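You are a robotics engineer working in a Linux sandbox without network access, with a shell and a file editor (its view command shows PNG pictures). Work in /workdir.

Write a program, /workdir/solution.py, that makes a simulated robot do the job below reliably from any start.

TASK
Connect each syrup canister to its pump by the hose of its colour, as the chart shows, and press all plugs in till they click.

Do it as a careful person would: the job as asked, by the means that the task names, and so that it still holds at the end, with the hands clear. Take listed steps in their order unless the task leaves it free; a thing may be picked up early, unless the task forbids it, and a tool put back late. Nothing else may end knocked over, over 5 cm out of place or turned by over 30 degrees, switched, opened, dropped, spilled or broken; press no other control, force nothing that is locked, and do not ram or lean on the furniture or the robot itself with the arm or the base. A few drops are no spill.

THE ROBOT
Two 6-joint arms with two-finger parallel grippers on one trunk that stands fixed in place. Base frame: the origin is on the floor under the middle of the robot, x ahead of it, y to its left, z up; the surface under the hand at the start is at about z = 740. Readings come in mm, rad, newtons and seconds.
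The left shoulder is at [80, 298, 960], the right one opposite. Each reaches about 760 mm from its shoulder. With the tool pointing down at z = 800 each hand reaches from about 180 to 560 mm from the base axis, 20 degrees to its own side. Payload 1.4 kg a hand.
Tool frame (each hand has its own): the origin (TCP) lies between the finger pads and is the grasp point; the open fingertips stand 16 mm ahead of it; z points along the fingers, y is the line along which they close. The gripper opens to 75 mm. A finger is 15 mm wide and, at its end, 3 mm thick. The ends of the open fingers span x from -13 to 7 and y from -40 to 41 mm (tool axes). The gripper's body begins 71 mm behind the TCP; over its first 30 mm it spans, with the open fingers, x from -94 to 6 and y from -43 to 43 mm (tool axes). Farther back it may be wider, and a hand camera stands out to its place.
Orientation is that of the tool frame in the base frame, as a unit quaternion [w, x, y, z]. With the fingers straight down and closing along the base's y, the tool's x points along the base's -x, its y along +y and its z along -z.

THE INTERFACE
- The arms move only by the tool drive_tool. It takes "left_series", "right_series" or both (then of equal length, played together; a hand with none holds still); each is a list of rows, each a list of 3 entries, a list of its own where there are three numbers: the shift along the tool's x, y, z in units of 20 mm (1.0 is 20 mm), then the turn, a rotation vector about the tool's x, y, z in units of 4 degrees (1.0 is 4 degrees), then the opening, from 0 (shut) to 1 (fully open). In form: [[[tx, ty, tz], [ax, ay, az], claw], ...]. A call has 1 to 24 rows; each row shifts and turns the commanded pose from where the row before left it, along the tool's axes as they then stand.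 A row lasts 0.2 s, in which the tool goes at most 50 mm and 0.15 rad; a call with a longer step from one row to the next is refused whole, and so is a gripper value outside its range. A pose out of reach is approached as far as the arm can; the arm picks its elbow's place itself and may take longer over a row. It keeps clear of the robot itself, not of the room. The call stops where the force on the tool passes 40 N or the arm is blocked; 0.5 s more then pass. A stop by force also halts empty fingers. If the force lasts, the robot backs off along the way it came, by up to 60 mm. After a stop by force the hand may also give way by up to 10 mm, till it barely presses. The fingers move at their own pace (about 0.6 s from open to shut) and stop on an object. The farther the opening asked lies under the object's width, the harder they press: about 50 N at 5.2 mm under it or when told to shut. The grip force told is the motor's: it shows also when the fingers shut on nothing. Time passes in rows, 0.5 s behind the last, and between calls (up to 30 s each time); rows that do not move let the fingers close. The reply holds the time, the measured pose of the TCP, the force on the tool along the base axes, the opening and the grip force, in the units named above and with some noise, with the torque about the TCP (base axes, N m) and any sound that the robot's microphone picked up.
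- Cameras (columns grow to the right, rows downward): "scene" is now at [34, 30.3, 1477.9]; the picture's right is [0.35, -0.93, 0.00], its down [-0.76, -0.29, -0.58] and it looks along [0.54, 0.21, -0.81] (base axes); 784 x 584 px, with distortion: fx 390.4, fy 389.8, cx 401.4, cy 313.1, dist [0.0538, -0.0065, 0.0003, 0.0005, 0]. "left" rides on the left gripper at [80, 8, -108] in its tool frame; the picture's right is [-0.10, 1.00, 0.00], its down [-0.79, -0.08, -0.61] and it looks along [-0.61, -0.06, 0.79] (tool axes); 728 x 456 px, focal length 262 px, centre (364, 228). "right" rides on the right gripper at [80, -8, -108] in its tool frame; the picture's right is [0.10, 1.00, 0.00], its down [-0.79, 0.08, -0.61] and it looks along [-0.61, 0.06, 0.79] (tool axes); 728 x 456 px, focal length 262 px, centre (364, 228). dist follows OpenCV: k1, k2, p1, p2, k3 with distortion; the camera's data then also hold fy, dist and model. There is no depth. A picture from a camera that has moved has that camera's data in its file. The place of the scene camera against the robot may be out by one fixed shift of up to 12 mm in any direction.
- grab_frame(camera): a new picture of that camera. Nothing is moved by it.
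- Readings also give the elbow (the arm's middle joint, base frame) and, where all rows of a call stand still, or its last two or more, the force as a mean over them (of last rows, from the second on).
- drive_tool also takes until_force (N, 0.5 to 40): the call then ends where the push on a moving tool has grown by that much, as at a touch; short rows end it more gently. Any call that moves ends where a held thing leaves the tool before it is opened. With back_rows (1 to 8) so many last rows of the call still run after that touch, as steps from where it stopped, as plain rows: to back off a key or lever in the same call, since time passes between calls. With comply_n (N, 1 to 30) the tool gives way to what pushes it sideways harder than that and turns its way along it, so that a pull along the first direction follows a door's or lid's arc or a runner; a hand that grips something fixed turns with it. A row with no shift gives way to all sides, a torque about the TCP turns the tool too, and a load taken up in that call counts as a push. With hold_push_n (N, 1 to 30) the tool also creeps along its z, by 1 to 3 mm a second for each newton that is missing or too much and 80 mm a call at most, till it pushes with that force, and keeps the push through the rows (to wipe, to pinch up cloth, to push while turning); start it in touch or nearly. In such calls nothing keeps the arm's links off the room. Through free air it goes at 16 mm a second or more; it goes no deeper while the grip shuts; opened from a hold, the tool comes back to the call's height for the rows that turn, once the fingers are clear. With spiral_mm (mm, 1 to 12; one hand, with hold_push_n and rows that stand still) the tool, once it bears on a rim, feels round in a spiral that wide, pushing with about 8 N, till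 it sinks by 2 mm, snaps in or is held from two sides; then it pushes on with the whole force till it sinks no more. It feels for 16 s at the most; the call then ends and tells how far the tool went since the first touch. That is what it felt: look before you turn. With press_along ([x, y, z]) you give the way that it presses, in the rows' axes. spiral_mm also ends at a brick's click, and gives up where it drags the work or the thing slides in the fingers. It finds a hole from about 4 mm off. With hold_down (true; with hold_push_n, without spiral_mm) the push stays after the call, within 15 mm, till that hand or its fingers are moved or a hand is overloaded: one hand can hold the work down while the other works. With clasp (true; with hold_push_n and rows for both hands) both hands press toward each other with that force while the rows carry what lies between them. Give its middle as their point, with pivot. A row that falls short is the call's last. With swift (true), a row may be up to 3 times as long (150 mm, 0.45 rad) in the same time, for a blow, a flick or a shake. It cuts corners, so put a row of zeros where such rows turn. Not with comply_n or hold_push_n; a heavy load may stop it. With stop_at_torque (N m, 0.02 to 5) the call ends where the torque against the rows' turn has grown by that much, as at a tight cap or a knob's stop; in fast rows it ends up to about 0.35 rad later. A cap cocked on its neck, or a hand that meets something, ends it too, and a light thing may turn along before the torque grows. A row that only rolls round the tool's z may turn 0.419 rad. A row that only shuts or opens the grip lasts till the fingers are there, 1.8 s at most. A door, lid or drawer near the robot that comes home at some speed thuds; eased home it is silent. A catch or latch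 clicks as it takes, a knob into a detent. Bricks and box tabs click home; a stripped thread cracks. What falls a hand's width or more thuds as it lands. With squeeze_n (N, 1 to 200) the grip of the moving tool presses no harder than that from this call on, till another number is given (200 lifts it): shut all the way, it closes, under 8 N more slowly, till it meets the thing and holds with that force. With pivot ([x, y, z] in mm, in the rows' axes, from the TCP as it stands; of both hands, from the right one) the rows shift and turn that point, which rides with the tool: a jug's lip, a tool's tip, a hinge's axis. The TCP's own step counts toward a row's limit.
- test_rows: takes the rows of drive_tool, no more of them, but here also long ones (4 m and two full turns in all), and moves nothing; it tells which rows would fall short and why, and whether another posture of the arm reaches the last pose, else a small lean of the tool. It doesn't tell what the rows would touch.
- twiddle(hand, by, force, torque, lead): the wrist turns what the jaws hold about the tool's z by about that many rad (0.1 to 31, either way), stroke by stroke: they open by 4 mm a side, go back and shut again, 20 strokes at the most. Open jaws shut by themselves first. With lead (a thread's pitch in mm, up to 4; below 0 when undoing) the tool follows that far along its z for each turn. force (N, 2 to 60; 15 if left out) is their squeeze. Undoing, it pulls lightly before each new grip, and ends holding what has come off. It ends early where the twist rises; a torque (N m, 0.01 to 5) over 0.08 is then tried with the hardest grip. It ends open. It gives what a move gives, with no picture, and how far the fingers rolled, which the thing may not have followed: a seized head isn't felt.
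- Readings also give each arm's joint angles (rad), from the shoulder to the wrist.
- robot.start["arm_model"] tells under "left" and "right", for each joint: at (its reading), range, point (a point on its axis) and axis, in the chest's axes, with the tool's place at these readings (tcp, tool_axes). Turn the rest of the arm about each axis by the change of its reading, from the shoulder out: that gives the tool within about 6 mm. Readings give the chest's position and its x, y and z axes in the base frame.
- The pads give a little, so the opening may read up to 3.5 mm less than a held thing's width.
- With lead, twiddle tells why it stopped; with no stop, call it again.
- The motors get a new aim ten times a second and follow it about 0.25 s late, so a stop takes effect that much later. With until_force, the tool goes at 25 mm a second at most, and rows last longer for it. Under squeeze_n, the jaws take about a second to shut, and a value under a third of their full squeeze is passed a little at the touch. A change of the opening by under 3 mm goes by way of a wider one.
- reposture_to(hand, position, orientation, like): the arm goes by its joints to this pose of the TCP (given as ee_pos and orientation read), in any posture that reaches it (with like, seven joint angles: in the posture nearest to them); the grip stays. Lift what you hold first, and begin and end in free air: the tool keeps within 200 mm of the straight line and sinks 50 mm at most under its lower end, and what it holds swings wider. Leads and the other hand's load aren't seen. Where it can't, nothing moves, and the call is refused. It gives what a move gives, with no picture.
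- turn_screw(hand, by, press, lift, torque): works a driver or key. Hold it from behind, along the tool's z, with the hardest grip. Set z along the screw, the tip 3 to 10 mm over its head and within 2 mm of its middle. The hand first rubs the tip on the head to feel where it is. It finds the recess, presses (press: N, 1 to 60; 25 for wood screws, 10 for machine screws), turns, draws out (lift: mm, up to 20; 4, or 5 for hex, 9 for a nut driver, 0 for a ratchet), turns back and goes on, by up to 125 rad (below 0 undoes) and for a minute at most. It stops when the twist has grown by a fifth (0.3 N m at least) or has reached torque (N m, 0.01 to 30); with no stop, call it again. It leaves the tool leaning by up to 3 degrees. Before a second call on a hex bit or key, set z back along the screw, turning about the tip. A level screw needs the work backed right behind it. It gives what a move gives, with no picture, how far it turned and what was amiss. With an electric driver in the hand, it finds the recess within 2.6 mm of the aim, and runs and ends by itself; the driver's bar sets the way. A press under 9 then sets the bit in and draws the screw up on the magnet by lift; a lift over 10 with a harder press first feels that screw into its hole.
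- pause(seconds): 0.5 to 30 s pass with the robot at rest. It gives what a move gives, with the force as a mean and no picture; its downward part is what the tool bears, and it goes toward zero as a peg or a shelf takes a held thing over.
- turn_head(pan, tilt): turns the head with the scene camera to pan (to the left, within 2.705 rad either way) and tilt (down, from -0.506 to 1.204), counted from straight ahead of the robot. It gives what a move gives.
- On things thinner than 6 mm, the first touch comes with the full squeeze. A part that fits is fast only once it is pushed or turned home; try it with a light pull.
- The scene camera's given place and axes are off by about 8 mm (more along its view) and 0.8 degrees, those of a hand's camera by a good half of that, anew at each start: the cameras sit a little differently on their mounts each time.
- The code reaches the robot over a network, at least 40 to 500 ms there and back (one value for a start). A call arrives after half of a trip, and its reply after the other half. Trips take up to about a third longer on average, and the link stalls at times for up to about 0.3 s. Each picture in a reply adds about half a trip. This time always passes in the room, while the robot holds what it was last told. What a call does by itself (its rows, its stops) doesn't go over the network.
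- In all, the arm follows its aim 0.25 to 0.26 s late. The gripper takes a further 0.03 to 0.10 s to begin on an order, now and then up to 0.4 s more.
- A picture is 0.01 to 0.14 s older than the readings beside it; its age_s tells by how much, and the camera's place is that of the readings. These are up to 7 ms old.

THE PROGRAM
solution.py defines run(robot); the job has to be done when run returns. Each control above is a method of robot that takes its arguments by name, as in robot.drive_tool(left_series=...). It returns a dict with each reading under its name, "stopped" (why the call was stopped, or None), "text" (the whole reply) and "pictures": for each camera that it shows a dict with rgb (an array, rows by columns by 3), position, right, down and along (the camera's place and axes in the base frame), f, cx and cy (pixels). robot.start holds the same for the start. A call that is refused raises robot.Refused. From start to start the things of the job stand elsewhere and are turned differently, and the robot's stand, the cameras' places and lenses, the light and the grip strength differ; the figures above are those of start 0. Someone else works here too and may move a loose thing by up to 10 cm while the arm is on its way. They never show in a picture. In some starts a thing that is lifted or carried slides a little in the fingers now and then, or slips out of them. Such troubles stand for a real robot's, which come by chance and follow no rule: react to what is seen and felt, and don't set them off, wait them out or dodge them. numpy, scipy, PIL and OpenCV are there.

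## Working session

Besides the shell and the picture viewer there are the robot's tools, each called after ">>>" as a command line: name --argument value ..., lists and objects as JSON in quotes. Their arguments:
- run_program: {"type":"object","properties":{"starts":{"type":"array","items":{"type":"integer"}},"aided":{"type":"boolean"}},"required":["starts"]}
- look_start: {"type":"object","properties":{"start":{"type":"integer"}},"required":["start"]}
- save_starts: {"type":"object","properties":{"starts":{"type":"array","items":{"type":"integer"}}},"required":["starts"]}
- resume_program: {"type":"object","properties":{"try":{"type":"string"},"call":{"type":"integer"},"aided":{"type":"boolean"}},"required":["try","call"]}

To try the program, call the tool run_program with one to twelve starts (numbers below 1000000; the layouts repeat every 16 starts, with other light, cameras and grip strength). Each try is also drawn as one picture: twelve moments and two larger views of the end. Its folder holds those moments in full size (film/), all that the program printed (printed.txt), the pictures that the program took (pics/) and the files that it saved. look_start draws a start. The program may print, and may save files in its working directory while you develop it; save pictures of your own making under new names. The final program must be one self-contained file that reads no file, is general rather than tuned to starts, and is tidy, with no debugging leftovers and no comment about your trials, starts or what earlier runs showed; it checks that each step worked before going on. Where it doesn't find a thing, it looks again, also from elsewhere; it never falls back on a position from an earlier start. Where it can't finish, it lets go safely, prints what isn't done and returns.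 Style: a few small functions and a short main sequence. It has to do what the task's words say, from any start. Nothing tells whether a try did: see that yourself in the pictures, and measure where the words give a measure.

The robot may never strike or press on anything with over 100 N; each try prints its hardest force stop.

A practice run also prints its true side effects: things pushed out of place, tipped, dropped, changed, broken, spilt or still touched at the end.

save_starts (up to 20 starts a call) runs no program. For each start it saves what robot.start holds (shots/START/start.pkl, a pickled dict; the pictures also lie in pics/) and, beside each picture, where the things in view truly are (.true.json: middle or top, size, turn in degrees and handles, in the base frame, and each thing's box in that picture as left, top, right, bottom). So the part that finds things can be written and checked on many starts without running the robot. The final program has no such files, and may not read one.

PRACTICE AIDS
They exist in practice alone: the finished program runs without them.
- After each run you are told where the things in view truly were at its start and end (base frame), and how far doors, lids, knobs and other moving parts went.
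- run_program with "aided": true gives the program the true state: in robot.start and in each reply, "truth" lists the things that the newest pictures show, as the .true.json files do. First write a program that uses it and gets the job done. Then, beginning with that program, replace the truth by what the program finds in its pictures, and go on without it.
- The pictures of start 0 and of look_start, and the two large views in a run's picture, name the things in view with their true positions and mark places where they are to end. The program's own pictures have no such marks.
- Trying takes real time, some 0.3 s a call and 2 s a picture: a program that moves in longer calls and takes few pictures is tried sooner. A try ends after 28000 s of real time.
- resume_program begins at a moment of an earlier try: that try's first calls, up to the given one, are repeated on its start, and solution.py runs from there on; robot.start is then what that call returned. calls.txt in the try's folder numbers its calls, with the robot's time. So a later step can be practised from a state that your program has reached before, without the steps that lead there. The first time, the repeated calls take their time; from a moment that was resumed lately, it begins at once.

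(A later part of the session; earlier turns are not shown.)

```bash
cd /workdir; cat dev/s2_calibration.py; cat dev/s3_vision.py
```

```text
from s1_geometry import *

# ---------------------------------------------------------------- cameras and their calibration

class Shot:
    """A picture without distortion. Its camera truly stands at T, and is read to stand at read."""

    def __init__(self, camera, picture, play=0.0):
        self.camera, self.play = camera, play
        self.rgb, self.f = np.ascontiguousarray(picture["rgb"]), picture["f"]
        self.centre = np.array([picture["cx"], picture["cy"]])
        if "dist" in picture:
            K = np.array([[self.f, 0, self.centre[0]], [0, self.f, self.centre[1]], [0, 0, 1]])
            lens = K * [1, picture["fy"] / self.f, 1]
            self.rgb = cv2.undistort(self.rgb, lens, np.array(picture["dist"], float), None, K)
        self.read = pose_from_axes([picture[k] for k in ("right", "down", "along")], picture["position"])
        self.T = self.read
        self.marks, self.pixels = [], np.zeros((0, 2))
        self.colours = None

    def project(self, points, T=None):
        Q = apply(invert(self.T if T is None else T), points)
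        return Q[..., :2] / np.maximum(Q[..., 2:], 1) * self.f + self.centre

    def rays(self, pixels):
        """The lines of sight, scaled to a depth of 1 mm."""
        flat = (np.asarray(pixels) - self.centre) / self.f
        return flat @ self.T[:3, :2].T + self.T[:3, 2]

    def depth_at(self, pixels, z):
        """The depth at which the lines of sight come down to the height z."""
        return (self.T[2, 3] - z) / np.maximum(-self.rays(pixels)[..., 2], 1e-6)

    def on_plane(self, pixels, z):
        return self.T[:3, 3] + self.rays(pixels) * self.depth_at(pixels, z)[..., None]

    def inside(self, pixels, border=4):
        return np.all((pixels > border) & (pixels < np.array(self.rgb.shape[1::-1]) - border), axis=-1)

    def sensitivity(self, points, T):
        """How the pixels of points change as the camera at T shifts and turns about the base axes."""
        arms = points - T[:3, 3]
        Q = arms @ T[:3, :3]
        rows = (T[:3, :2].T - (Q[:, :2] / Q[:, 2:])[:, :, None] * T[:3, 2]) * (self.f / Q[:, 2])[:, None, None]
        return np.concatenate([-rows, np.cross(rows, arms[:, None])], axis=2)


def nudged(T, twist):
    return pose(turn(twist[3:]) @ T[:3, :3], T[:3, 3] + twist[:3])


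def dark_spots(rgb):
    """The middles of small dark patches on a light ground."""
    grey = cv2.GaussianBlur(rgb.astype(np.float32).mean(2), (0, 0), 0.6)
    ground = cv2.morphologyEx(grey, cv2.MORPH_CLOSE, cv2.getStructuringElement(cv2.MORPH_ELLIPSE, (27, 27)))
    dark = 1 - grey / np.maximum(ground, 1)
    count, labels, stats, _ = cv2.connectedComponentsWithStats(((dark > 0.35) & (ground > 70)).astype(np.uint8))
    spots = [[-1e4, -1e4]]
    for i, (x, y, w, h, area) in enumerate(stats):
        if 3 <= area <= 600 and area >= 0.5 * w * h and max(w, h) <= 34 and min(x, y) >= 3:
            window = np.s_[y - 2:y + h + 2, x - 2:x + w + 2]
            patch = cv2.dilate((labels[window] == i).astype(np.uint8), np.ones((3, 3)))
            m = cv2.moments(np.clip(dark[window] - 0.15, 0, 1) * patch)
            spots.append([x - 2 + m["m10"] / m["m00"], y - 2 + m["m01"] / m["m00"]])
    return np.array(spots)


def distances(a, b):
    return np.linalg.norm(a[:, None] - b[None], axis=-1)


def find_doser(shot):
    """The doser's rough pose from its two rows of sockets in a scene picture, or None."""
    spots = dark_spots(shot.rgb)
    places = shot.on_plane(spots, NOMINAL_TABLE + DOSER_HEIGHT)
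    best, found = 6.5, None
    for a, b in zip(*np.nonzero(abs(distances(places, places) - 56) < 4)):
        along = places[a] - places[b]
        R = turn(np.arctan2(-along[0], along[1]) * UP)
        for mark in MARKS[:5] if along[1] > 40 else []:
            T = pose(R, places[a] - R @ mark)
            score = np.exp(-(distances(shot.project(apply(T, MARKS[:12])), spots).min(1) / 3) ** 2).sum()
            if score > best:
                best, found = score, T
    return found


def fingertip_pixels(shots, expected):
    """Where the tips of the open fingers show; they are dark in all pictures of their hand."""
    brightest = np.sort([s.rgb.mean(2) for s in shots], axis=0)[-2].astype(np.float32)
    tips = []
    for u, v in expected.astype(int):
        window = cv2.resize(brightest[v - 30:v + 30, u - 30:u + 30], None, fx=4, fy=4)
        dark = window < (np.percentile(window, 5) + np.percentile(window, 80)) / 2
        _, labels, stats, _ = cv2.connectedComponentsWithStats(dark.astype(np.uint8))
        rows, columns = np.nonzero(labels == 1 + stats[1:, 4].argmax())
        top = rows < rows.min() + 10
        tips.append(np.array([columns[top].mean() - 1.5, rows[top].mean() - 1.5]) / 4 + [u - 30, v - 30])
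    return np.array(tips)


class Calibration:
    """Fits the doser's pose, the errors of the joints and those of the camera mounts to all pictures."""

    MOUNT = {"scene": slice(4, 10), "left": slice(10, 16), "right": slice(28, 34)}
    OFFSET = {"left": slice(16, 22), "right": slice(34, 40)}
    SAG = {"left": slice(22, 28), "right": slice(40, 46)}
    SHAKE = np.diag([0.3] * 3 + [0.001] * 3) ** 2
    PIXEL = 0.2
    FINGERTIPS = np.array([[5.0, -39.0, 15.0], [5.0, 39.0, 15.0]])

    def __init__(self, start):
        self.linkage = {s: Linkage(start, s) for s in SIDES}
        self.mount = {s: invert(self.linkage[s].tool0) @ Shot(s, start["pictures"][s]).read for s in SIDES}
        arm = np.r_[np.zeros(12), np.radians([0, 0.04, 0.14, 0.25, 0.5, 0])]
        arm_spread = np.r_[3, 3, 7, [0.008] * 3, [0.03] * 6, np.radians([0.01, 0.04, 0.08, 0.2, 0.4, 0.3])]
        self.prior = np.r_[1e3, 0, NOMINAL_TABLE + DOSER_HEIGHT, np.zeros(7), arm, arm]
        self.spread = np.r_[25, 25, 5, 0.05, 10, 10, 15, [0.014] * 3, arm_spread, arm_spread]
        self.x, self.covariance = self.prior.copy(), np.diag(self.spread ** 2)
        self.shots, self.fingertips, self.covered = [], {}, []

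    def begin(self, doser):
        self.x[:4] = self.prior[:4] = np.r_[doser[:3, 3], turn_vector(doser[:3, :3])[2]]

    @property
    def doser(self):
        return pose(turn(self.x[3] * UP), self.x[:3])

    @property
    def table(self):
        return self.x[2] - DOSER_HEIGHT

    def joint_error(self, side, q, play):
        """What the joints truly have more than they read."""
        weight = self.linkage[side].weight(q)
        slack = np.radians([0, 0, 0, 0.09, 0.13, 0]) * np.tanh(weight / 0.1) + np.r_[play, np.zeros(5)]
        return self.x[self.OFFSET[side]] + self.x[self.SAG[side]] * weight + slack

    def mounted(self, camera, T):
        error = self.x[self.MOUNT[camera]]
        return T @ pose(turn(error[3:]), error[:3])

    def camera(self, name, read, play=0.0):
        """A camera's true pose, and how it moves against the doser with each fitted figure."""
        G = np.zeros((6, len(self.x)))
        if name == "scene":
            T = self.mounted(name, read)
        else:
            linkage = self.linkage[name]
            q = linkage.solve(read @ invert(self.mount[name]))
            tool, P, A = linkage.chain(q + self.joint_error(name, q, play))
            T = self.mounted(name, tool @ self.mount[name])
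            G[:, self.OFFSET[name]] = np.vstack([np.cross(A, T[:3, 3] - P).T, A.T])
            G[:, self.SAG[name]] = G[:, self.OFFSET[name]] * linkage.weight(q)
        G[:, self.MOUNT[name]] = np.kron(np.eye(2), T[:3, :3])
        G[:3, :3], G[:, 3] = -np.eye(3), -np.r_[np.cross(UP, T[:3, 3] - self.x[:3]), UP]
        return T, G

    def facing(self, T):
        """The uncovered marks that a camera at T faces."""
        sight = T[:3, 3] - apply(self.doser, MARKS)
        length = np.linalg.norm(sight, axis=1)
        steep = (sight * (MARK_NORMALS @ self.doser[:3, :3].T)).sum(1) > 0.17 * length
        return np.setdiff1d(np.nonzero(steep & (sight @ T[:3, 2] < -0.45 * length))[0], self.covered)

    def match(self, shot):
        """Tells which dark spot is which mark: each likely pair is grown by the next likeliest, and the best set wins."""
        T, G = self.camera(shot.camera, shot.read, shot.play)
        marks, spots = self.facing(T), dark_spots(shot.rgb)
        points, prior = apply(self.doser, MARKS[marks]), G @ self.covariance @ G.T + 4 * self.SHAKE

        def surprise(twist, C):
            J = shot.sensitivity(points, nudged(T, twist))
            miss = spots[None] - shot.project(points, nudged(T, twist))[:, None]
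            S = J @ C @ J.transpose(0, 2, 1) + 0.25 * np.eye(2)
            return np.einsum("msi,mij,msj->ms", miss, np.linalg.inv(S), miss), np.log(np.linalg.det(S))[:, None], J, miss

        def grow(pair):
            mine, theirs, twist, score = [], [], np.zeros(6), 0.0
            far, loose, J, miss = first
            while not mine or (far[pair] + loose[pair[0], 0] < 12 and pair[0] not in mine and pair[1] not in theirs):
                score += 12 - far[pair] - loose[pair[0], 0]
                mine, theirs = mine + [pair[0]], theirs + [pair[1]]
                H = J[mine].reshape(-1, 6)
                C = np.linalg.inv(np.linalg.inv(prior) + H.T @ H / 0.25)
                twist = C @ H.T @ (miss[mine, theirs].ravel() + H @ twist) / 0.25
                far, loose, J, miss = surprise(twist, C)
                far[mine], far[:, theirs] = np.inf, np.inf
                pair = np.unravel_index((far + loose).argmin(), far.shape)
            return score, mine, theirs

        if len(marks):
            first = surprise(np.zeros(6), prior)
            seeds = sorted(map(tuple, np.argwhere(first[0] < 16)), key=lambda pair: first[0][pair])[:80]
            _, mine, theirs = max(map(grow, seeds), default=(0, [], []))
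            shot.marks, shot.pixels = marks[mine], spots[theirs]

    def misfit(self, shot, T):
        """The covariance, the sensitivity and the residuals of a picture's marks; stray marks weigh less."""
        points = apply(self.doser, MARKS[shot.marks])
        J, e = shot.sensitivity(points, T).reshape(-1, 6), (shot.pixels - shot.project(points, T)).ravel()
        stray = e - J @ np.linalg.solve(J.T @ J + np.diag([1e-3] * 3 + [20] * 3), J.T @ e)
        return J @ self.SHAKE @ J.T + np.diag(self.PIXEL ** 2 + stray ** 2), J, e

    def refit(self, rounds=3):
        for _ in range(rounds):
            H = np.diag(self.spread ** -2)
            g = H @ (self.prior - self.x)
            for shot in self.shots:
                T, G = self.camera(shot.camera, shot.read, shot.play)
                S, J, e = self.misfit(shot, T)
                W = np.linalg.solve(S, J @ G).T
                H, g = H + W @ J @ G, g + W @ e
            for side, (shot, pixels) in self.fingertips.items():
                T, part = self.mounted(side, self.mount[side]), self.MOUNT[side]
                J = shot.sensitivity(self.FINGERTIPS, T).reshape(-1, 6) @ np.kron(np.eye(2), T[:3, :3]) / 0.5
                H[part, part] += J.T @ J
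                g[part] += J.T @ (pixels - shot.project(self.FINGERTIPS, T)).ravel() / 0.5
            self.covariance = np.linalg.inv(H)
            self.x += self.covariance @ g

    def place(self, shot):
        """Sets a picture's true pose and gives the shift that its own marks add to the model."""
        T, _ = self.camera(shot.camera, shot.read, shot.play)
        shot.T = T
        if len(shot.marks):
            S, J, e = self.misfit(shot, T)
            shot.T = nudged(T, self.SHAKE @ J.T @ np.linalg.solve(S, e))
        shot.correction = shot.T @ invert(T)

    def learn(self, shot):
        """Adds a picture. A camera's first one must show both ends of the row, so that no socket is mistaken."""
        self.match(shot)
        known = any(s.camera == shot.camera for s in self.shots)
        good = len(shot.marks) >= 3 if known else len(shot.marks) >= 8 and {0, 5} <= {m % 6 for m in shot.marks}
        if good:
            self.shots.append(shot)
            self.refit(2)
        elif not known:
            shot.marks = []
        self.place(shot)
        return good

    def learn_fingertips(self, side, shots):
        expected = shots[0].project(self.FINGERTIPS, self.mount[side])
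        self.fingertips[side] = shots[0], fingertip_pixels(shots, expected)
        self.refit()
from s2_calibration import *

# ---------------------------------------------------------------- hoses and plugs in pictures

# Each colour's range of hue in degrees, and the saturation at which a pixel is half covered by it.
HUES = {"red": (345, 374, 0.42), "orange": (14, 36, 0.47), "yellow": (36, 62, 0.45),
        "green": (85, 165, 0.24), "blue": (198, 242, 0.24), "purple": (250, 325, 0.22)}

# Boxes in the doser's frame, as their lowest and highest corners.
HOUSING = np.array([[-51, -172, -60], [36, 172, 0]])
CANISTERS = np.array([[64, -166, -60], [117, 166, 64]])
RACK = np.array([[36, -195, -60], [135, 195, -45]])
CHART = np.array([[190, -290, -60], [320, 290, 230]])

Plug = namedtuple("Plug", "centre pin quality")


def sight_hits(shot, pixels, doser, box):
    """Whether the lines of sight pass through a box of the doser."""
    origin, rays = apply(invert(doser), shot.T[:3, 3]), shot.rays(pixels) @ doser[:3, :3] + 1e-9
    ends = (box[:, None] - origin) / rays
    return np.maximum(ends.min(0).max(1), 0) < ends.max(0).min(1)


def colour_cover(rgb):
    """For each colour, how much of each pixel it covers."""
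    hue, saturation, value = cv2.split(cv2.cvtColor(rgb.astype(np.float32), cv2.COLOR_RGB2HSV))
    vivid = np.clip((saturation * value - 12) / 10, 0, 1)
    return {colour: np.clip((saturation - half) / 0.25 + 0.5, 0, 1) * vivid * ((hue - low) % 360 < high - low)
            for colour, (low, high, half) in HUES.items()}


def sort_colours(shot, doser, table_outline):
    """Notes where a picture shows hoses, and where it cannot tell: on dark parts and on other coloured things."""
    shot.colours, shot.unclear = colour_cover(shot.rgb), shot.rgb.max(2) < 75
    for colour, cover in shot.colours.items():
        rows, columns = np.nonzero(cover)
        pixels = np.c_[columns, rows]
        spots = shot.on_plane(pixels, doser[2, 3] - DOSER_HEIGHT)
        other = (room_on_table(table_outline, spots) < -60) | sight_hits(shot, pixels, doser, CHART)
        for box in (CANISTERS, HOUSING - [[0, 0, 0], [0, 0, 1]])[:2 if colour == "blue" else 1]:
            other |= sight_hits(shot, pixels, doser, box + [[-2], [2]])
        shot.unclear[rows, columns] |= other | (cover[rows, columns] > 0.3)
        cover[rows[other], columns[other]] = 0


def find_table(shot, doser):
    """The table top's edges, as rows (a, b, c) with a x + b y + c the distance inward."""
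    x, y = np.mgrid[0:1000:5, -1200:1200:5]
    pixels = shot.project(np.stack([x, y, np.full(x.shape, doser[2, 3] - DOSER_HEIGHT)], -1))
    top = cv2.remap(shot.rgb, pixels.astype(np.float32), None, cv2.INTER_LINEAR).astype(np.float32) + 1
    ahead = (abs(x - doser[0, 3] + 100) < 30) & (abs(y - doser[1, 3]) < 150)
    ratio = top / np.median(top[ahead], axis=0)
    alike = (ratio.min(2) > 0.55) & (np.ptp(ratio, axis=2) < 0.09)
    _, labels = cv2.connectedComponents(cv2.morphologyEx(alike.astype(np.uint8), cv2.MORPH_OPEN, np.ones((3, 3))))
    parts = [k for k in np.unique(labels[(abs(x - doser[0, 3] + 20) < 90) & (abs(y - doser[1, 3]) < 400)]) if k]
    surface = np.isin(labels, parts)
    corners = cv2.convexHull(np.c_[x[surface], y[surface]].astype(np.int32))
    corners = cv2.approxPolyDP(corners, 8, True)[:, 0].astype(float)
    inward = np.array([unit(d) for d in np.roll(corners, -1, 0) - corners]) @ [[0, 1], [-1, 0]]
    return np.c_[inward, -(inward * corners).sum(1)]


def room_on_table(outline, points):
    return (np.asarray(points)[..., :2] @ outline[:, :2].T + outline[:, 2]).min(-1)


RING = np.array([[np.cos(a), np.sin(a)] for a in np.arange(24) * np.pi / 12])
PLUG_SHAPES = [[(GRIP_FRONT, GRIP_RADIUS), (GRIP_BACK, GRIP_RADIUS), (PLUG_BACK, 3.0)],
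               [(PLUG_BACK, HOSE_RADIUS), (PLUG_BACK - 6, HOSE_RADIUS)],
               [(GRIP_FRONT, PIN_RADIUS), (PIN_TIP, PIN_RADIUS)]]


def beyond_outline(shot, centre, pin, pixels):
    """How many pixels each pixel lies outside the coloured part of a plug and the start of its hose."""
    sight = centre + GRIP_FRONT * pin - shot.T[:3, 3]
    across = unit(np.cross(pin, sight))
    ring = RING @ [across, np.cross(pin, across)]
    side = unit(np.diff(shot.project([centre, centre + across]), axis=0)[0])
    normals = RING @ [side, [-side[1], side[0]]]
    reach = normals @ pixels.T
    grip, hose, steel = ((reach - (normals @ shot.project(np.vstack([centre + s * pin + r * ring for s, r in shape])).T)
                          .max(1, keepdims=True)).max(0) for shape in PLUG_SHAPES)
    return np.maximum(np.minimum(grip, hose), -steel if sight @ pin < 0 else -np.inf)


def pin_direction(yaw, dip):
    return heading(yaw) * np.cos(dip) - UP * np.sin(dip)


def resting_height(dip):
    """How high a plug's middle is when it touches the table with its pin dipped so far."""
    return max(s * np.sin(dip) + r * abs(np.cos(dip))
               for s, r in ((PIN_TIP, PIN_RADIUS), (GRIP_FRONT, 6.5), (GRIP_BACK, 6.5)))


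class Patch:
    """The pixels of a picture round a plug."""

    def __init__(self, shot, colour, centre):
        self.shot, self.scale = shot, shot.f / max((centre - shot.T[:3, 3]) @ shot.T[:3, 2], 40)
        size = 36 * self.scale * np.linalg.norm(shot.rays(shot.project(centre)))
        self.step = int(size / 28) + 1
        offsets = np.arange(-int(size), int(size) + 1, self.step)
        grid = np.stack(np.meshgrid(offsets, offsets), -1).reshape(-1, 2)
        pixels = (shot.project(centre).astype(int) + grid)[np.hypot(*grid.T) < size]
        pixels = pixels[shot.inside(pixels, 1)]
        at = pixels[:, 1], pixels[:, 0]
        own, unclear, rgb = shot.colours[colour][at], shot.unclear[at], shot.rgb[at].astype(float)
        core, ground = own > 0.7 * own.max(initial=0.1), (own == 0) & ~unclear
        telling = (own > 0.1) | ~unclear
        if core.sum() > 3 and ground.sum() > 3:
            parts = np.linalg.lstsq(np.c_[np.median(rgb[core], 0), np.median(rgb[ground], 0)], rgb.T, rcond=None)[0]
            own = np.clip((parts[0] / np.maximum(parts.sum(0), 0.1) - 0.5) * 1.5 + 0.5, 0, 1)
        self.pixels, self.cover = pixels[telling], own[telling]

    def outside(self, centre, pin, slip=(0, 0, 0)):
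        return beyond_outline(self.shot, centre, pin, self.pixels + np.array(slip[:2]) * self.scale) - slip[2] * self.scale

    def misfit(self, *plug):
        return 0.5 - 0.5 * np.tanh(self.outside(*plug) / (0.7 + 0.3 * self.step)) - self.cover

    def quality(self, *plug):
        """1 where the colour fills the plug's outline and nothing near it, 0 or less where they differ."""
        outside = self.outside(*plug)
        area = 380 * (self.scale / self.step) ** 2
        wrong = (self.misfit(*plug)[outside < 6 * self.scale] ** 2).sum()
        return (self.cover[outside < 0].sum() - wrong) / max((outside < 0).sum(), 0.6 * area)


def fit_plug(shots, colour, guess, table):
    """The plug's pose that best explains its outline in the pictures, resting on the table if they allow that."""
    patches = [Patch(s, colour, guess.centre) for s in shots]
    slips = np.array([[4, 4, 0.8] if s.camera == "scene" and len(shots) > 1 else [0.4, 0.4, 0.4] for s in shots])

    def residuals(x):
        pin, own = pin_direction(*x[3:5]), x[5:].reshape(-1, 3)
        lift = (x[2] - table - resting_height(x[4])) / 0.5
        rest = lift if len(shots) == 1 else np.sign(lift) * np.sqrt(8 * np.log1p(lift ** 2 / 8))
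        lean = np.sign(x[4]) * np.sqrt(2 * np.log1p((x[4] / 0.08) ** 2)) + min(x[4], 0) / 0.1
        return np.concatenate([p.misfit(x[:3], pin, s) for p, s in zip(patches, own)] + [(own / slips).ravel(), [rest, lean]])

    x = np.r_[guess.centre, np.arctan2(guess.pin[1], guess.pin[0]), -np.arcsin(guess.pin[2]), np.zeros(slips.size)]
    x = least_squares(residuals, x, x_scale=np.r_[1, 1, 1, 0.08, 0.08, slips.ravel()], max_nfev=25, ftol=1e-4).x
    pin = pin_direction(*x[3:5])
    return Plug(x[:3], pin, np.mean([p.quality(x[:3], pin, s) for p, s in zip(patches, x[5:].reshape(-1, 3))]))


def triangulate(shots, plugs):
    """The plug that looks in each of two pictures as the plug found there does."""
    eyes = [shot.T[:3, 3] for shot in shots]
    sights = [unit(plug.centre - eye) for plug, eye in zip(plugs, eyes)]
    across = [np.eye(3) - np.outer(sight, sight) for sight in sights]
    centre = np.linalg.solve(sum(across) + 0.01 * np.eye(3), sum(A @ eye for A, eye in zip(across, eyes)) + 0.01 * plugs[1].centre)
    pin = np.cross(*(unit(np.cross(sight, plug.pin)) for sight, plug in zip(sights, plugs)))
    return Plug(centre, unit(pin * np.sign(pin @ across[1] @ plugs[1].pin) + 0.05 * plugs[1].pin), 0)


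def thick_spots(shot, colour, table):
    """The pixels at which a hose of this colour is as thick as a plug."""
    mask = cv2.resize(shot.colours[colour], None, fx=2, fy=2) > 0.45
    radius = cv2.distanceTransform(mask.astype(np.uint8), cv2.DIST_L2, 5) / 2
    rows, columns = np.nonzero((radius > 1) & (radius >= cv2.dilate(radius, np.ones((5, 5)))))
    pixels = np.c_[columns, rows] / 2 - 0.25
    size = radius[rows, columns] * shot.depth_at(pixels, table + 7) / shot.f
    found = []
    for i in np.argsort(abs(size - 7)):
        if 4.0 < size[i] < 12 and all(np.linalg.norm(pixels[i] - p) > 2.5 * radius[rows[i], columns[i]] for p in found):
            found.append(pixels[i])
    return found


def guess_plug(shot, colour, pixel, table):
    """The best fit in one picture of a plug that shows at this pixel."""
    patch, guesses = Patch(shot, colour, shot.on_plane(pixel, table + 10)), []
    for dip in (0, 0.8):
        middle = shot.on_plane(pixel, table + resting_height(dip) + 3.5 * np.sin(dip))
        pins = [pin_direction(yaw, dip) for yaw in np.arange(16) * np.pi / 8]
        costs = [(patch.misfit(middle + 3.5 * pin, pin) ** 2).sum() for pin in pins]
        pin = pins[np.argmin(costs)]
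        guesses.append((min(costs) * (1 + dip / 4), Plug(middle + 3.5 * pin, pin, 0)))
    plug = fit_plug([shot], colour, min(guesses, key=lambda g: g[0])[1], table)
    other = fit_plug([shot], colour, flipped(plug, table), table)
    return max(plug, other, key=lambda p: p.quality)


def flipped(plug, table):
    pin = unit(plug.pin * [-1, -1, 0])
    return Plug(np.r_[(plug.centre - 5 * plug.pin + 5 * pin)[:2], table + 6.5], pin, 0)


def find_plugs(shot, colour, table, near=None):
    """The loose plugs of a colour in a picture, best first."""
    pixels = thick_spots(shot, colour, table)
    if near is not None:
        pixels = sorted(pixels, key=lambda p: np.linalg.norm(shot.on_plane(p, table + 7) - near))
    plugs = []
    for plug in sorted((guess_plug(shot, colour, p, table) for p in pixels[:5]), key=lambda p: -p.quality):
        if plug.quality > 0.45 and all(np.linalg.norm(plug.centre - p.centre) > 20 for p in plugs):
            plugs.append(plug)
    return plugs
```

```bash
cd /workdir; cat dev/s4_planning.py
```

```text
from s3_vision import *

# ---------------------------------------------------------------- planning

# The robot's own plate and the feet of its arms, as boxes in the base frame.
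ROBOT = np.array([[[-250, -480, 790], [169, 480, 848]],
                  [[0, 248, 848], [122, 352, 1005]], [[0, -352, 848], [122, -248, 1005]]])
FINGER = np.array([[4, 2, 14, 2], [-7, 2, 14, 2], [0, 6, -14, 6], [-33, 6, -17, 6],
                   [-3, 10, -42, 9], [-59, 10, -48, 9], [-6, 12, -66, 12], [-85, 12, -79, 12]], float)
HAND = np.array([[-8, 30, -85, 14], [-8, -30, -85, 14], [-80, 30, -85, 14], [-80, -30, -85, 14],
                 [-44, 0, -115, 42], [-44, 0, -166, 40], [40, 0, -104, 15], [80, 0, -108, 22]], float)
FINGER_CORNERS = np.array([[6, 0, 16], [-9, 0, 16]])
HELD_OPENING, FULL_DEPTH, HOVER = 12.0, 5.7, 45.0

# Angles between the fingers and the pin, each with what speaks against it.
INSERTING_ANGLES = [(np.radians(a), c) for a, c in ((55, 0), (60, 0.5), (50, 0.5), (65, 2), (44, 1.5))]
MOVING_ANGLES = [(np.radians(a), c) for a, c in ((90, 0), (75, 0), (105, 0), (60, 0.3), (120, 0.5),
                                                  (-90, 0), (-75, 0), (-105, 0), (-60, 0.5), (-120, 0.5))]
TWISTS = sorted(((skew / 18) ** 2 + abs(roll) / 80, np.radians(skew), np.radians(roll))
                for skew in (0, 10, -10, 20, -20, 30, -30) for roll in (0, 13, -13, 25, -25, 50, -50, 80, -80, 115, -115, 150, -150))

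Hold = namedtuple("Hold", "cost place held q opening")
Plan = namedtuple("Plan", "cost side plug angle grasp goal seats")
NO_HOLD = Hold(np.inf, None, None, None, None)


def cheapest(options, default=None):
    return min((o for o in options if o and o[0] < np.inf), key=lambda o: o[0], default=default)


def plug_in_hand(angle, depth=FULL_DEPTH):
    """A held plug's frame in the tool's: z runs along the pin, and x across it to the fingertips, depth beyond."""
    pin = np.array([np.sin(angle), 0, np.cos(angle)])
    deep = np.sign(angle) * np.array([-pin[2], 0, pin[0]])
    return frame(pin, deep, pin * ((FINGER_CORNERS @ pin).max() - 2.5) + deep * ((FINGER_CORNERS @ deep).max() - depth))


def box_gaps(points, boxes):
    beyond = np.maximum(boxes[:, 0] - points[:, None], points[:, None] - boxes[:, 1])
    return np.linalg.norm(np.maximum(beyond, 0), axis=2).min(1)


class Room:
    """What stands and lies round the arms."""

    def __init__(self, calibration):
        self.calibration, self.linkage = calibration, calibration.linkage
        self.outline, self.hoses, self.seated, self.loose_ends = None, {}, {}, {}

    def socket(self, number):
        return apply(self.calibration.doser, MARKS[number])

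    def sockets_of(self, colour):
        return [number for number, own in self.seated.items() if own == colour]

    def arches(self):
        """Points along the hoses that rise from sockets, to their other socket or to their loose end."""
        points = [[0, 0, -1e4]]
        for colour in HUES:
            ends = [self.socket(number) + 30 * UP for number in self.sockets_of(colour)]
            ends += [self.loose_ends[colour]] if len(ends) == 1 and colour in self.loose_ends else []
            for t in np.linspace(0, np.pi, 12) if len(ends) == 2 else []:
                rise = max(135 - 0.35 * np.linalg.norm(ends[0] - ends[1]), 40)
                points.append((ends[0] + ends[1]) / 2 + (ends[0] - ends[1]) / 2 * np.cos(t) + UP * rise * np.sin(t))
        return np.array(points)

    def balls(self, side, q, opening):
        """Balls that fill the fingers, the hand and the forearm; the first four are the fingertips."""
        T, P, _ = self.linkage[side].chain(q)
        finger = FINGER + [0, opening / 2, 0, 0]
        hand = np.vstack([np.stack([finger, finger * [1, -1, 1, 1]], 1).reshape(-1, 4), HAND])
        wrist = apply(T, self.linkage[side].wrist)
        motor = wrist + 1.65 * (P[4] - wrist)
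        rest = [motor, motor + 0.55 * (P[3] - wrist), P[3], (P[3] + P[2]) / 2]
        return np.vstack([apply(T, hand[:, :3]), *rest]), np.r_[hand[:, 3], 42, 42, 42, 38], P

    def strain(self, side, q, opening, wish=15.0, arches=None):
        """0 for a posture with room to spare, more for a tight one, and infinite for one that cannot be."""
        margin = self.linkage[side].margin(q)
        if margin < 0.04:
            return np.inf
        centres, radii, P = self.balls(side, q, opening)
        plugs = [MARKS[number] + [[-7, -7, 0], [7, 7, 32]] for number in self.seated]
        gaps = np.minimum(box_gaps(centres, ROBOT), box_gaps(apply(invert(self.calibration.doser), centres),
                                                             np.array([HOUSING, CANISTERS, RACK, CHART] + plugs)))
        gaps[:-2] = np.minimum(gaps[:-2], distances(centres[:-2], np.linspace(P[1], P[2], 6)).min(1) - 42)
        gaps, heights = gaps - radii, centres[:, 2] - radii - self.calibration.table
        if gaps.min() < 2 or heights.min() < -3.5:
            return np.inf
        cost = 2 * max(0, 1 - margin / 0.3) ** 2 + (np.maximum(0, 1 - np.minimum(gaps, heights)[4:] / wish) ** 2).sum()
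        if arches is not None:
            cost += 0.3 * np.clip(1 - (distances(centres, arches).min(1) - radii) / 30, 0, 2).sum()
        return cost

    def clutter(self, plug, colour):
        """How much other hoses and the table's edge speak against gripping a plug where it lies."""
        others = np.vstack([np.full((1, 3), 1e4)] + [p for c, p in self.hoses.items() if c != colour])
        along, _, aside = apply(invert(frame(np.cross(plug.pin, UP), plug.pin, plug.centre)), others).T
        nearest = np.hypot(np.maximum(abs(along + 12) - 24, 0), aside).min()
        return 3 * np.clip(2 - nearest / 15, 0, 1) + max(0, 2 - room_on_table(self.outline, plug.centre) / 25) ** 2

    def sweep(self, side, a, keys, b):
        """Postures that lead from a through the keys to b, with the TCP going straight from each to the next."""
        linkage, path = self.linkage[side], [a]
        keys = [linkage.key(a), *keys, linkage.key(b)]
        for u, v in zip(keys, keys[1:]):
            for key in np.linspace(u, v, int(max(np.linalg.norm((v - u)[:3]) / 35, abs(v - u)[3:].max() / 0.25)) + 2)[1:]:
                path.append(linkage.reach(path[-1], key))
                if path[-1] is None:
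                    return None
        return path + [b]

    def rated(self, side, path, opening, cost=0.0):
        """A path with its cost."""
        if path is None:
            return None
        arches = self.arches()
        for q in path[1:-1]:
            cost += 0.15 + self.strain(side, q, opening, 45, arches) / 3
            if cost == np.inf:
                return None
        return cost, path

    def route(self, side, a, b, opening):
        """A free way for the empty hand: direct, or up, round the arm's foot and down."""
        linkage = self.linkage[side]
        keys = np.linspace(linkage.key(a), linkage.key(b), 5)
        x, y = (keys[[0, -1], :2] - linkage.base[:2]).T
        bearings, radii = np.linspace(*np.arctan2(y, x), 5), np.linspace(*np.hypot(x, y), 5)
        paths = [list(np.linspace(a, b, int(abs(a - b).max() / 0.12) + 2))]
        for height, limits in itertools.product((130, 220, 310), ((0, 1e3), (340, 480))):
            out = np.r_[radii[0], np.clip(radii[1:-1], *limits), radii[-1]]
            round_ = linkage.base[:2] + (out * [np.cos(bearings), np.sin(bearings)]).T
            paths.append(self.sweep(side, a, np.c_[round_, np.maximum(keys[:, 2], self.calibration.table + height), keys[:, 3:]], b))
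        best = cheapest(self.rated(side, path, opening) for path in paths)


def hold(room, side, held, place, opening, cost=0.0, arches=None):
    """How the hand would hold a plug at a place; it must also be able to hover over it."""
    tool, linkage = place @ invert(held), room.linkage[side]
    q = linkage.solve(tool)
    cost += room.strain(side, q, opening, arches=arches)
    if cost < np.inf:
        cost += room.strain(side, linkage.solve(shifted(tool, HOVER * UP)), opening + 12) / 2
    return Hold(cost, place, held, q, opening)


def lying(plug, skew=0.0, roll=0.0):
    """The frame in which to grip a plug from above."""
    return frame(turn(skew * UP) @ plug.pin, -UP, plug.centre) @ pose(turn(roll * UP), np.zeros(3))


def plan_grasp(room, side, plug, angle):
    """The best way to take a plug. A hand that leans aside reaches less deep, for one finger meets the table first."""
    best, height = NO_HOLD, max(plug.centre[2] - room.calibration.table, 6.5)
    for cost, skew, roll in TWISTS:
        if cost >= best.cost:
            break
        place = lying(plug, skew, roll)
        depth = min(FULL_DEPTH, (height - 9 * abs(place[2, 1])) / max(-place[2, 0], 0.1))
        if depth > 2.8 and place[2, 0] < 0.35:
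            cost += 0.7 * (FULL_DEPTH - depth)
            best = cheapest([best, hold(room, side, plug_in_hand(angle, depth), place, 22 + 22 * abs(skew), cost)], best)
    return best


def plan_seat(room, side, socket, angle):
    """The best way to hold a plug in a socket."""
    arches, ahead, held = room.arches(), room.calibration.doser[:3, 0], plug_in_hand(angle)
    return cheapest((hold(room, side, held, frame(-UP, turn(bearing * UP) @ ahead, room.socket(socket) + GRIP_FRONT * UP),
                          26, bearing ** 2 / 2, arches) for bearing in np.radians(np.arange(-105, 106, 15))), NO_HOLD)


class Planner:
    """Plans how a plug of a colour gets into a socket: straight away, or by way of a better place on the table."""

    def __init__(self, room, colour, socket):
        self.room, self.colour, self.socket = room, colour, socket
        self.anchor = next(map(room.socket, room.sockets_of(colour)), None)
        self.seats = {(side, angle): plan_seat(room, side, socket, angle) for side in SIDES for angle, _ in INSERTING_ANGLES}
        self.stages = None

    def direct(self, plug, sides, angles=INSERTING_ANGLES):
        plans = []
        for side, (angle, cost) in itertools.product(sides, angles):
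            seat = self.seats[side, angle]
            if cost + seat.cost < min((p.cost for p in plans), default=np.inf):
                grasp = plan_grasp(self.room, side, plug, angle)
                plans.append(Plan(cost + seat.cost + grasp.cost, side, plug, angle, grasp, seat._replace(held=grasp.held), True))
        return cheapest(plans)

    def ease(self, plug):
        """The cost of taking a plug from a place to the socket, with 12 mm to spare toward the doser."""
        angle = INSERTING_ANGLES[0][0]
        place = shifted(lying(plug), 12 * self.room.calibration.doser[:3, 0])
        costs = [hold(self.room, side, plug_in_hand(angle), place, 26, self.seats[side, angle].cost).cost for side in SIDES]
        return min(costs) + self.room.clutter(plug, self.colour) if min(costs) < np.inf else np.inf

    def find_stages(self):
        """Places before the doser from which a plug is easily taken, best first."""
        doser, stages = self.room.calibration.doser, []
        middle = 0 if self.anchor is None else apply(invert(doser), self.anchor)[1]
        for x, y, yaw in itertools.product((-110, -135, -160), np.arange(-300, 301, 30), np.arange(90, 271, 22.5)):
            plug = Plug(apply(doser, [x, middle + y, 6.5 - DOSER_HEIGHT]), doser[:3, :3] @ heading(np.radians(yaw)), 1)
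            cost = 0.0
            if self.anchor is not None:
                out = (plug.centre - self.anchor) * [1, 1, 0]
                cost = ((np.linalg.norm(out) - 185) / 25) ** 2 + 8 * (1 - unit(out) @ plug.pin)
            if cost < 4:
                stages.append((cost + self.ease(plug), plug))
        return sorted((s for s in stages if s[0] < np.inf), key=lambda s: s[0])

    def staged(self, plug, sides):
        self.stages = self.find_stages() if self.stages is None else self.stages
        plans = []
        for side, (angle, cost) in itertools.product(sides, MOVING_ANGLES + INSERTING_ANGLES[2::2]):
            grasp = plan_grasp(self.room, side, plug, angle)
            for ease, stage in self.stages:
                known = 5 + cost + grasp.cost + ease
                if known >= min((p.cost for p in plans), default=np.inf):
                    break
                if np.linalg.norm(stage.centre - plug.centre) > 25 or stage.pin @ plug.pin < 0.9:
                    goal = hold(self.room, side, grasp.held, lying(stage), 26)
                    plans.append(Plan(known + goal.cost, side, plug, angle, grasp, goal, False))
        return cheapest(plans)

    def best(self, plug, sides=SIDES):
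        plan = self.direct(plug, sides)
        return plan if plan and plan.cost < 5.5 else cheapest([plan, self.staged(plug, sides)])

    def revised(self, plan, plug):
        """The plan for a plug that is now known better; it keeps its angle if that still does."""
        same = plan.seats and self.direct(plug, [plan.side], [a for a in INSERTING_ANGLES if a[0] == plan.angle])
        return same if same and same.cost < plan.cost + 0.5 else self.best(plug, [plan.side])

    def landings(self, plan, onward):
        """Where the loose end may come down, and the way in which the held plug is then to point; each with its cost."""
        room, place, doser = self.room, plan.goal.place, self.room.calibration.doser
        if not plan.seats:
            return [(c, place[:3, 3] - length * place[:3, 2], place[:3, 2]) for c, length in ((0, 230), (2, 160))]
        body = np.median(np.vstack([room.hoses[self.colour], plan.plug.centre]), axis=0)
        options = []
        for side, (x, y) in itertools.product((1, -1), ((-130, 150), (-150, 120), (-115, 190), (-155, 170))):
            out = doser[:3, :3] @ [x, side * y, 0]
            spot = np.r_[(place[:3, 3] + out)[:2], room.calibration.table + 15]
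            cost = min(onward.ease(Plug(spot, unit(unit(out) - UP), 1)), 8) + 8 * max(0, -unit(out) @ place[:3, 0] - 0.6)
            cost += 5 * (side * (body - place[:3, 3]) @ doser[:3, 1] < 0) + max(0, 3 - room_on_table(room.outline, spot) / 20) ** 2
            options.append((cost, spot, -side * doser[:3, 1]))
        return options

    def trails(self, plan, a, b, onward):
        """Ways that lift a loose hose clear of the table and lay it out behind the held plug."""
        linkage, doser, table = self.room.linkage[plan.side], self.room.calibration.doser, self.room.calibration.table
        start, end = linkage.key(a), linkage.key(b)
        x, y, _ = apply(invert(doser), start[:3])
        front, pin = apply(doser, [min(x, -150), y, 0]), (linkage.tool(a) @ plan.grasp.held)[:3, 2]
        for (cost, spot, way), height, share in itertools.product(self.landings(plan, onward), (280, 240, 200), (1, 0.6)):
            keys = [linkage.key_for(frame(direction, -UP, np.r_[point[:2], table + height]) @ invert(plan.grasp.held))
                    for direction, point in ((pin + 0.8 * way, front), (share * way + (1 - share) * pin, spot + 100 * way))]
            halfway = (keys[1] + end) / 2
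            halfway[2] = max(halfway[2], end[2] + 30)
            yield cost + (280 - height) / 20 + 4 * (1 - share), keys + [halfway]

    def swings(self, plan, a, b):
        """Ways that do not stretch a hose whose other end is connected."""
        start, end = (self.room.linkage[plan.side].key(q) for q in (a, b))
        for pull, height in itertools.product((0.15, 0.35, 0.5), (215, 235) if plan.seats else (80, 130, 180)):
            keys = np.array([start, end])
            keys[0, :2] += pull * (self.anchor - start[:3])[:2]
            keys[:, 2] = np.maximum(keys[:, 2], self.room.calibration.table + height)
            yield max(0, distances(keys[:, :3], self.anchor[None] + 30 * UP).max() - 215) / 10, keys

    def carry(self, plan, a, b, onward):
        """The way of the held plug from the posture a to b."""
        options = self.trails(plan, a, b, onward) if self.anchor is None else self.swings(plan, a, b)
        best = np.inf, None
        for cost, keys in sorted(options, key=lambda o: o[0]):
            if 2 * cost + 5 < best[0]:
                path = self.room.sweep(plan.side, a, keys, b)
                best = cheapest([best, self.room.rated(plan.side, path, HELD_OPENING, 2 * cost)], best)
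        return best[1]
```

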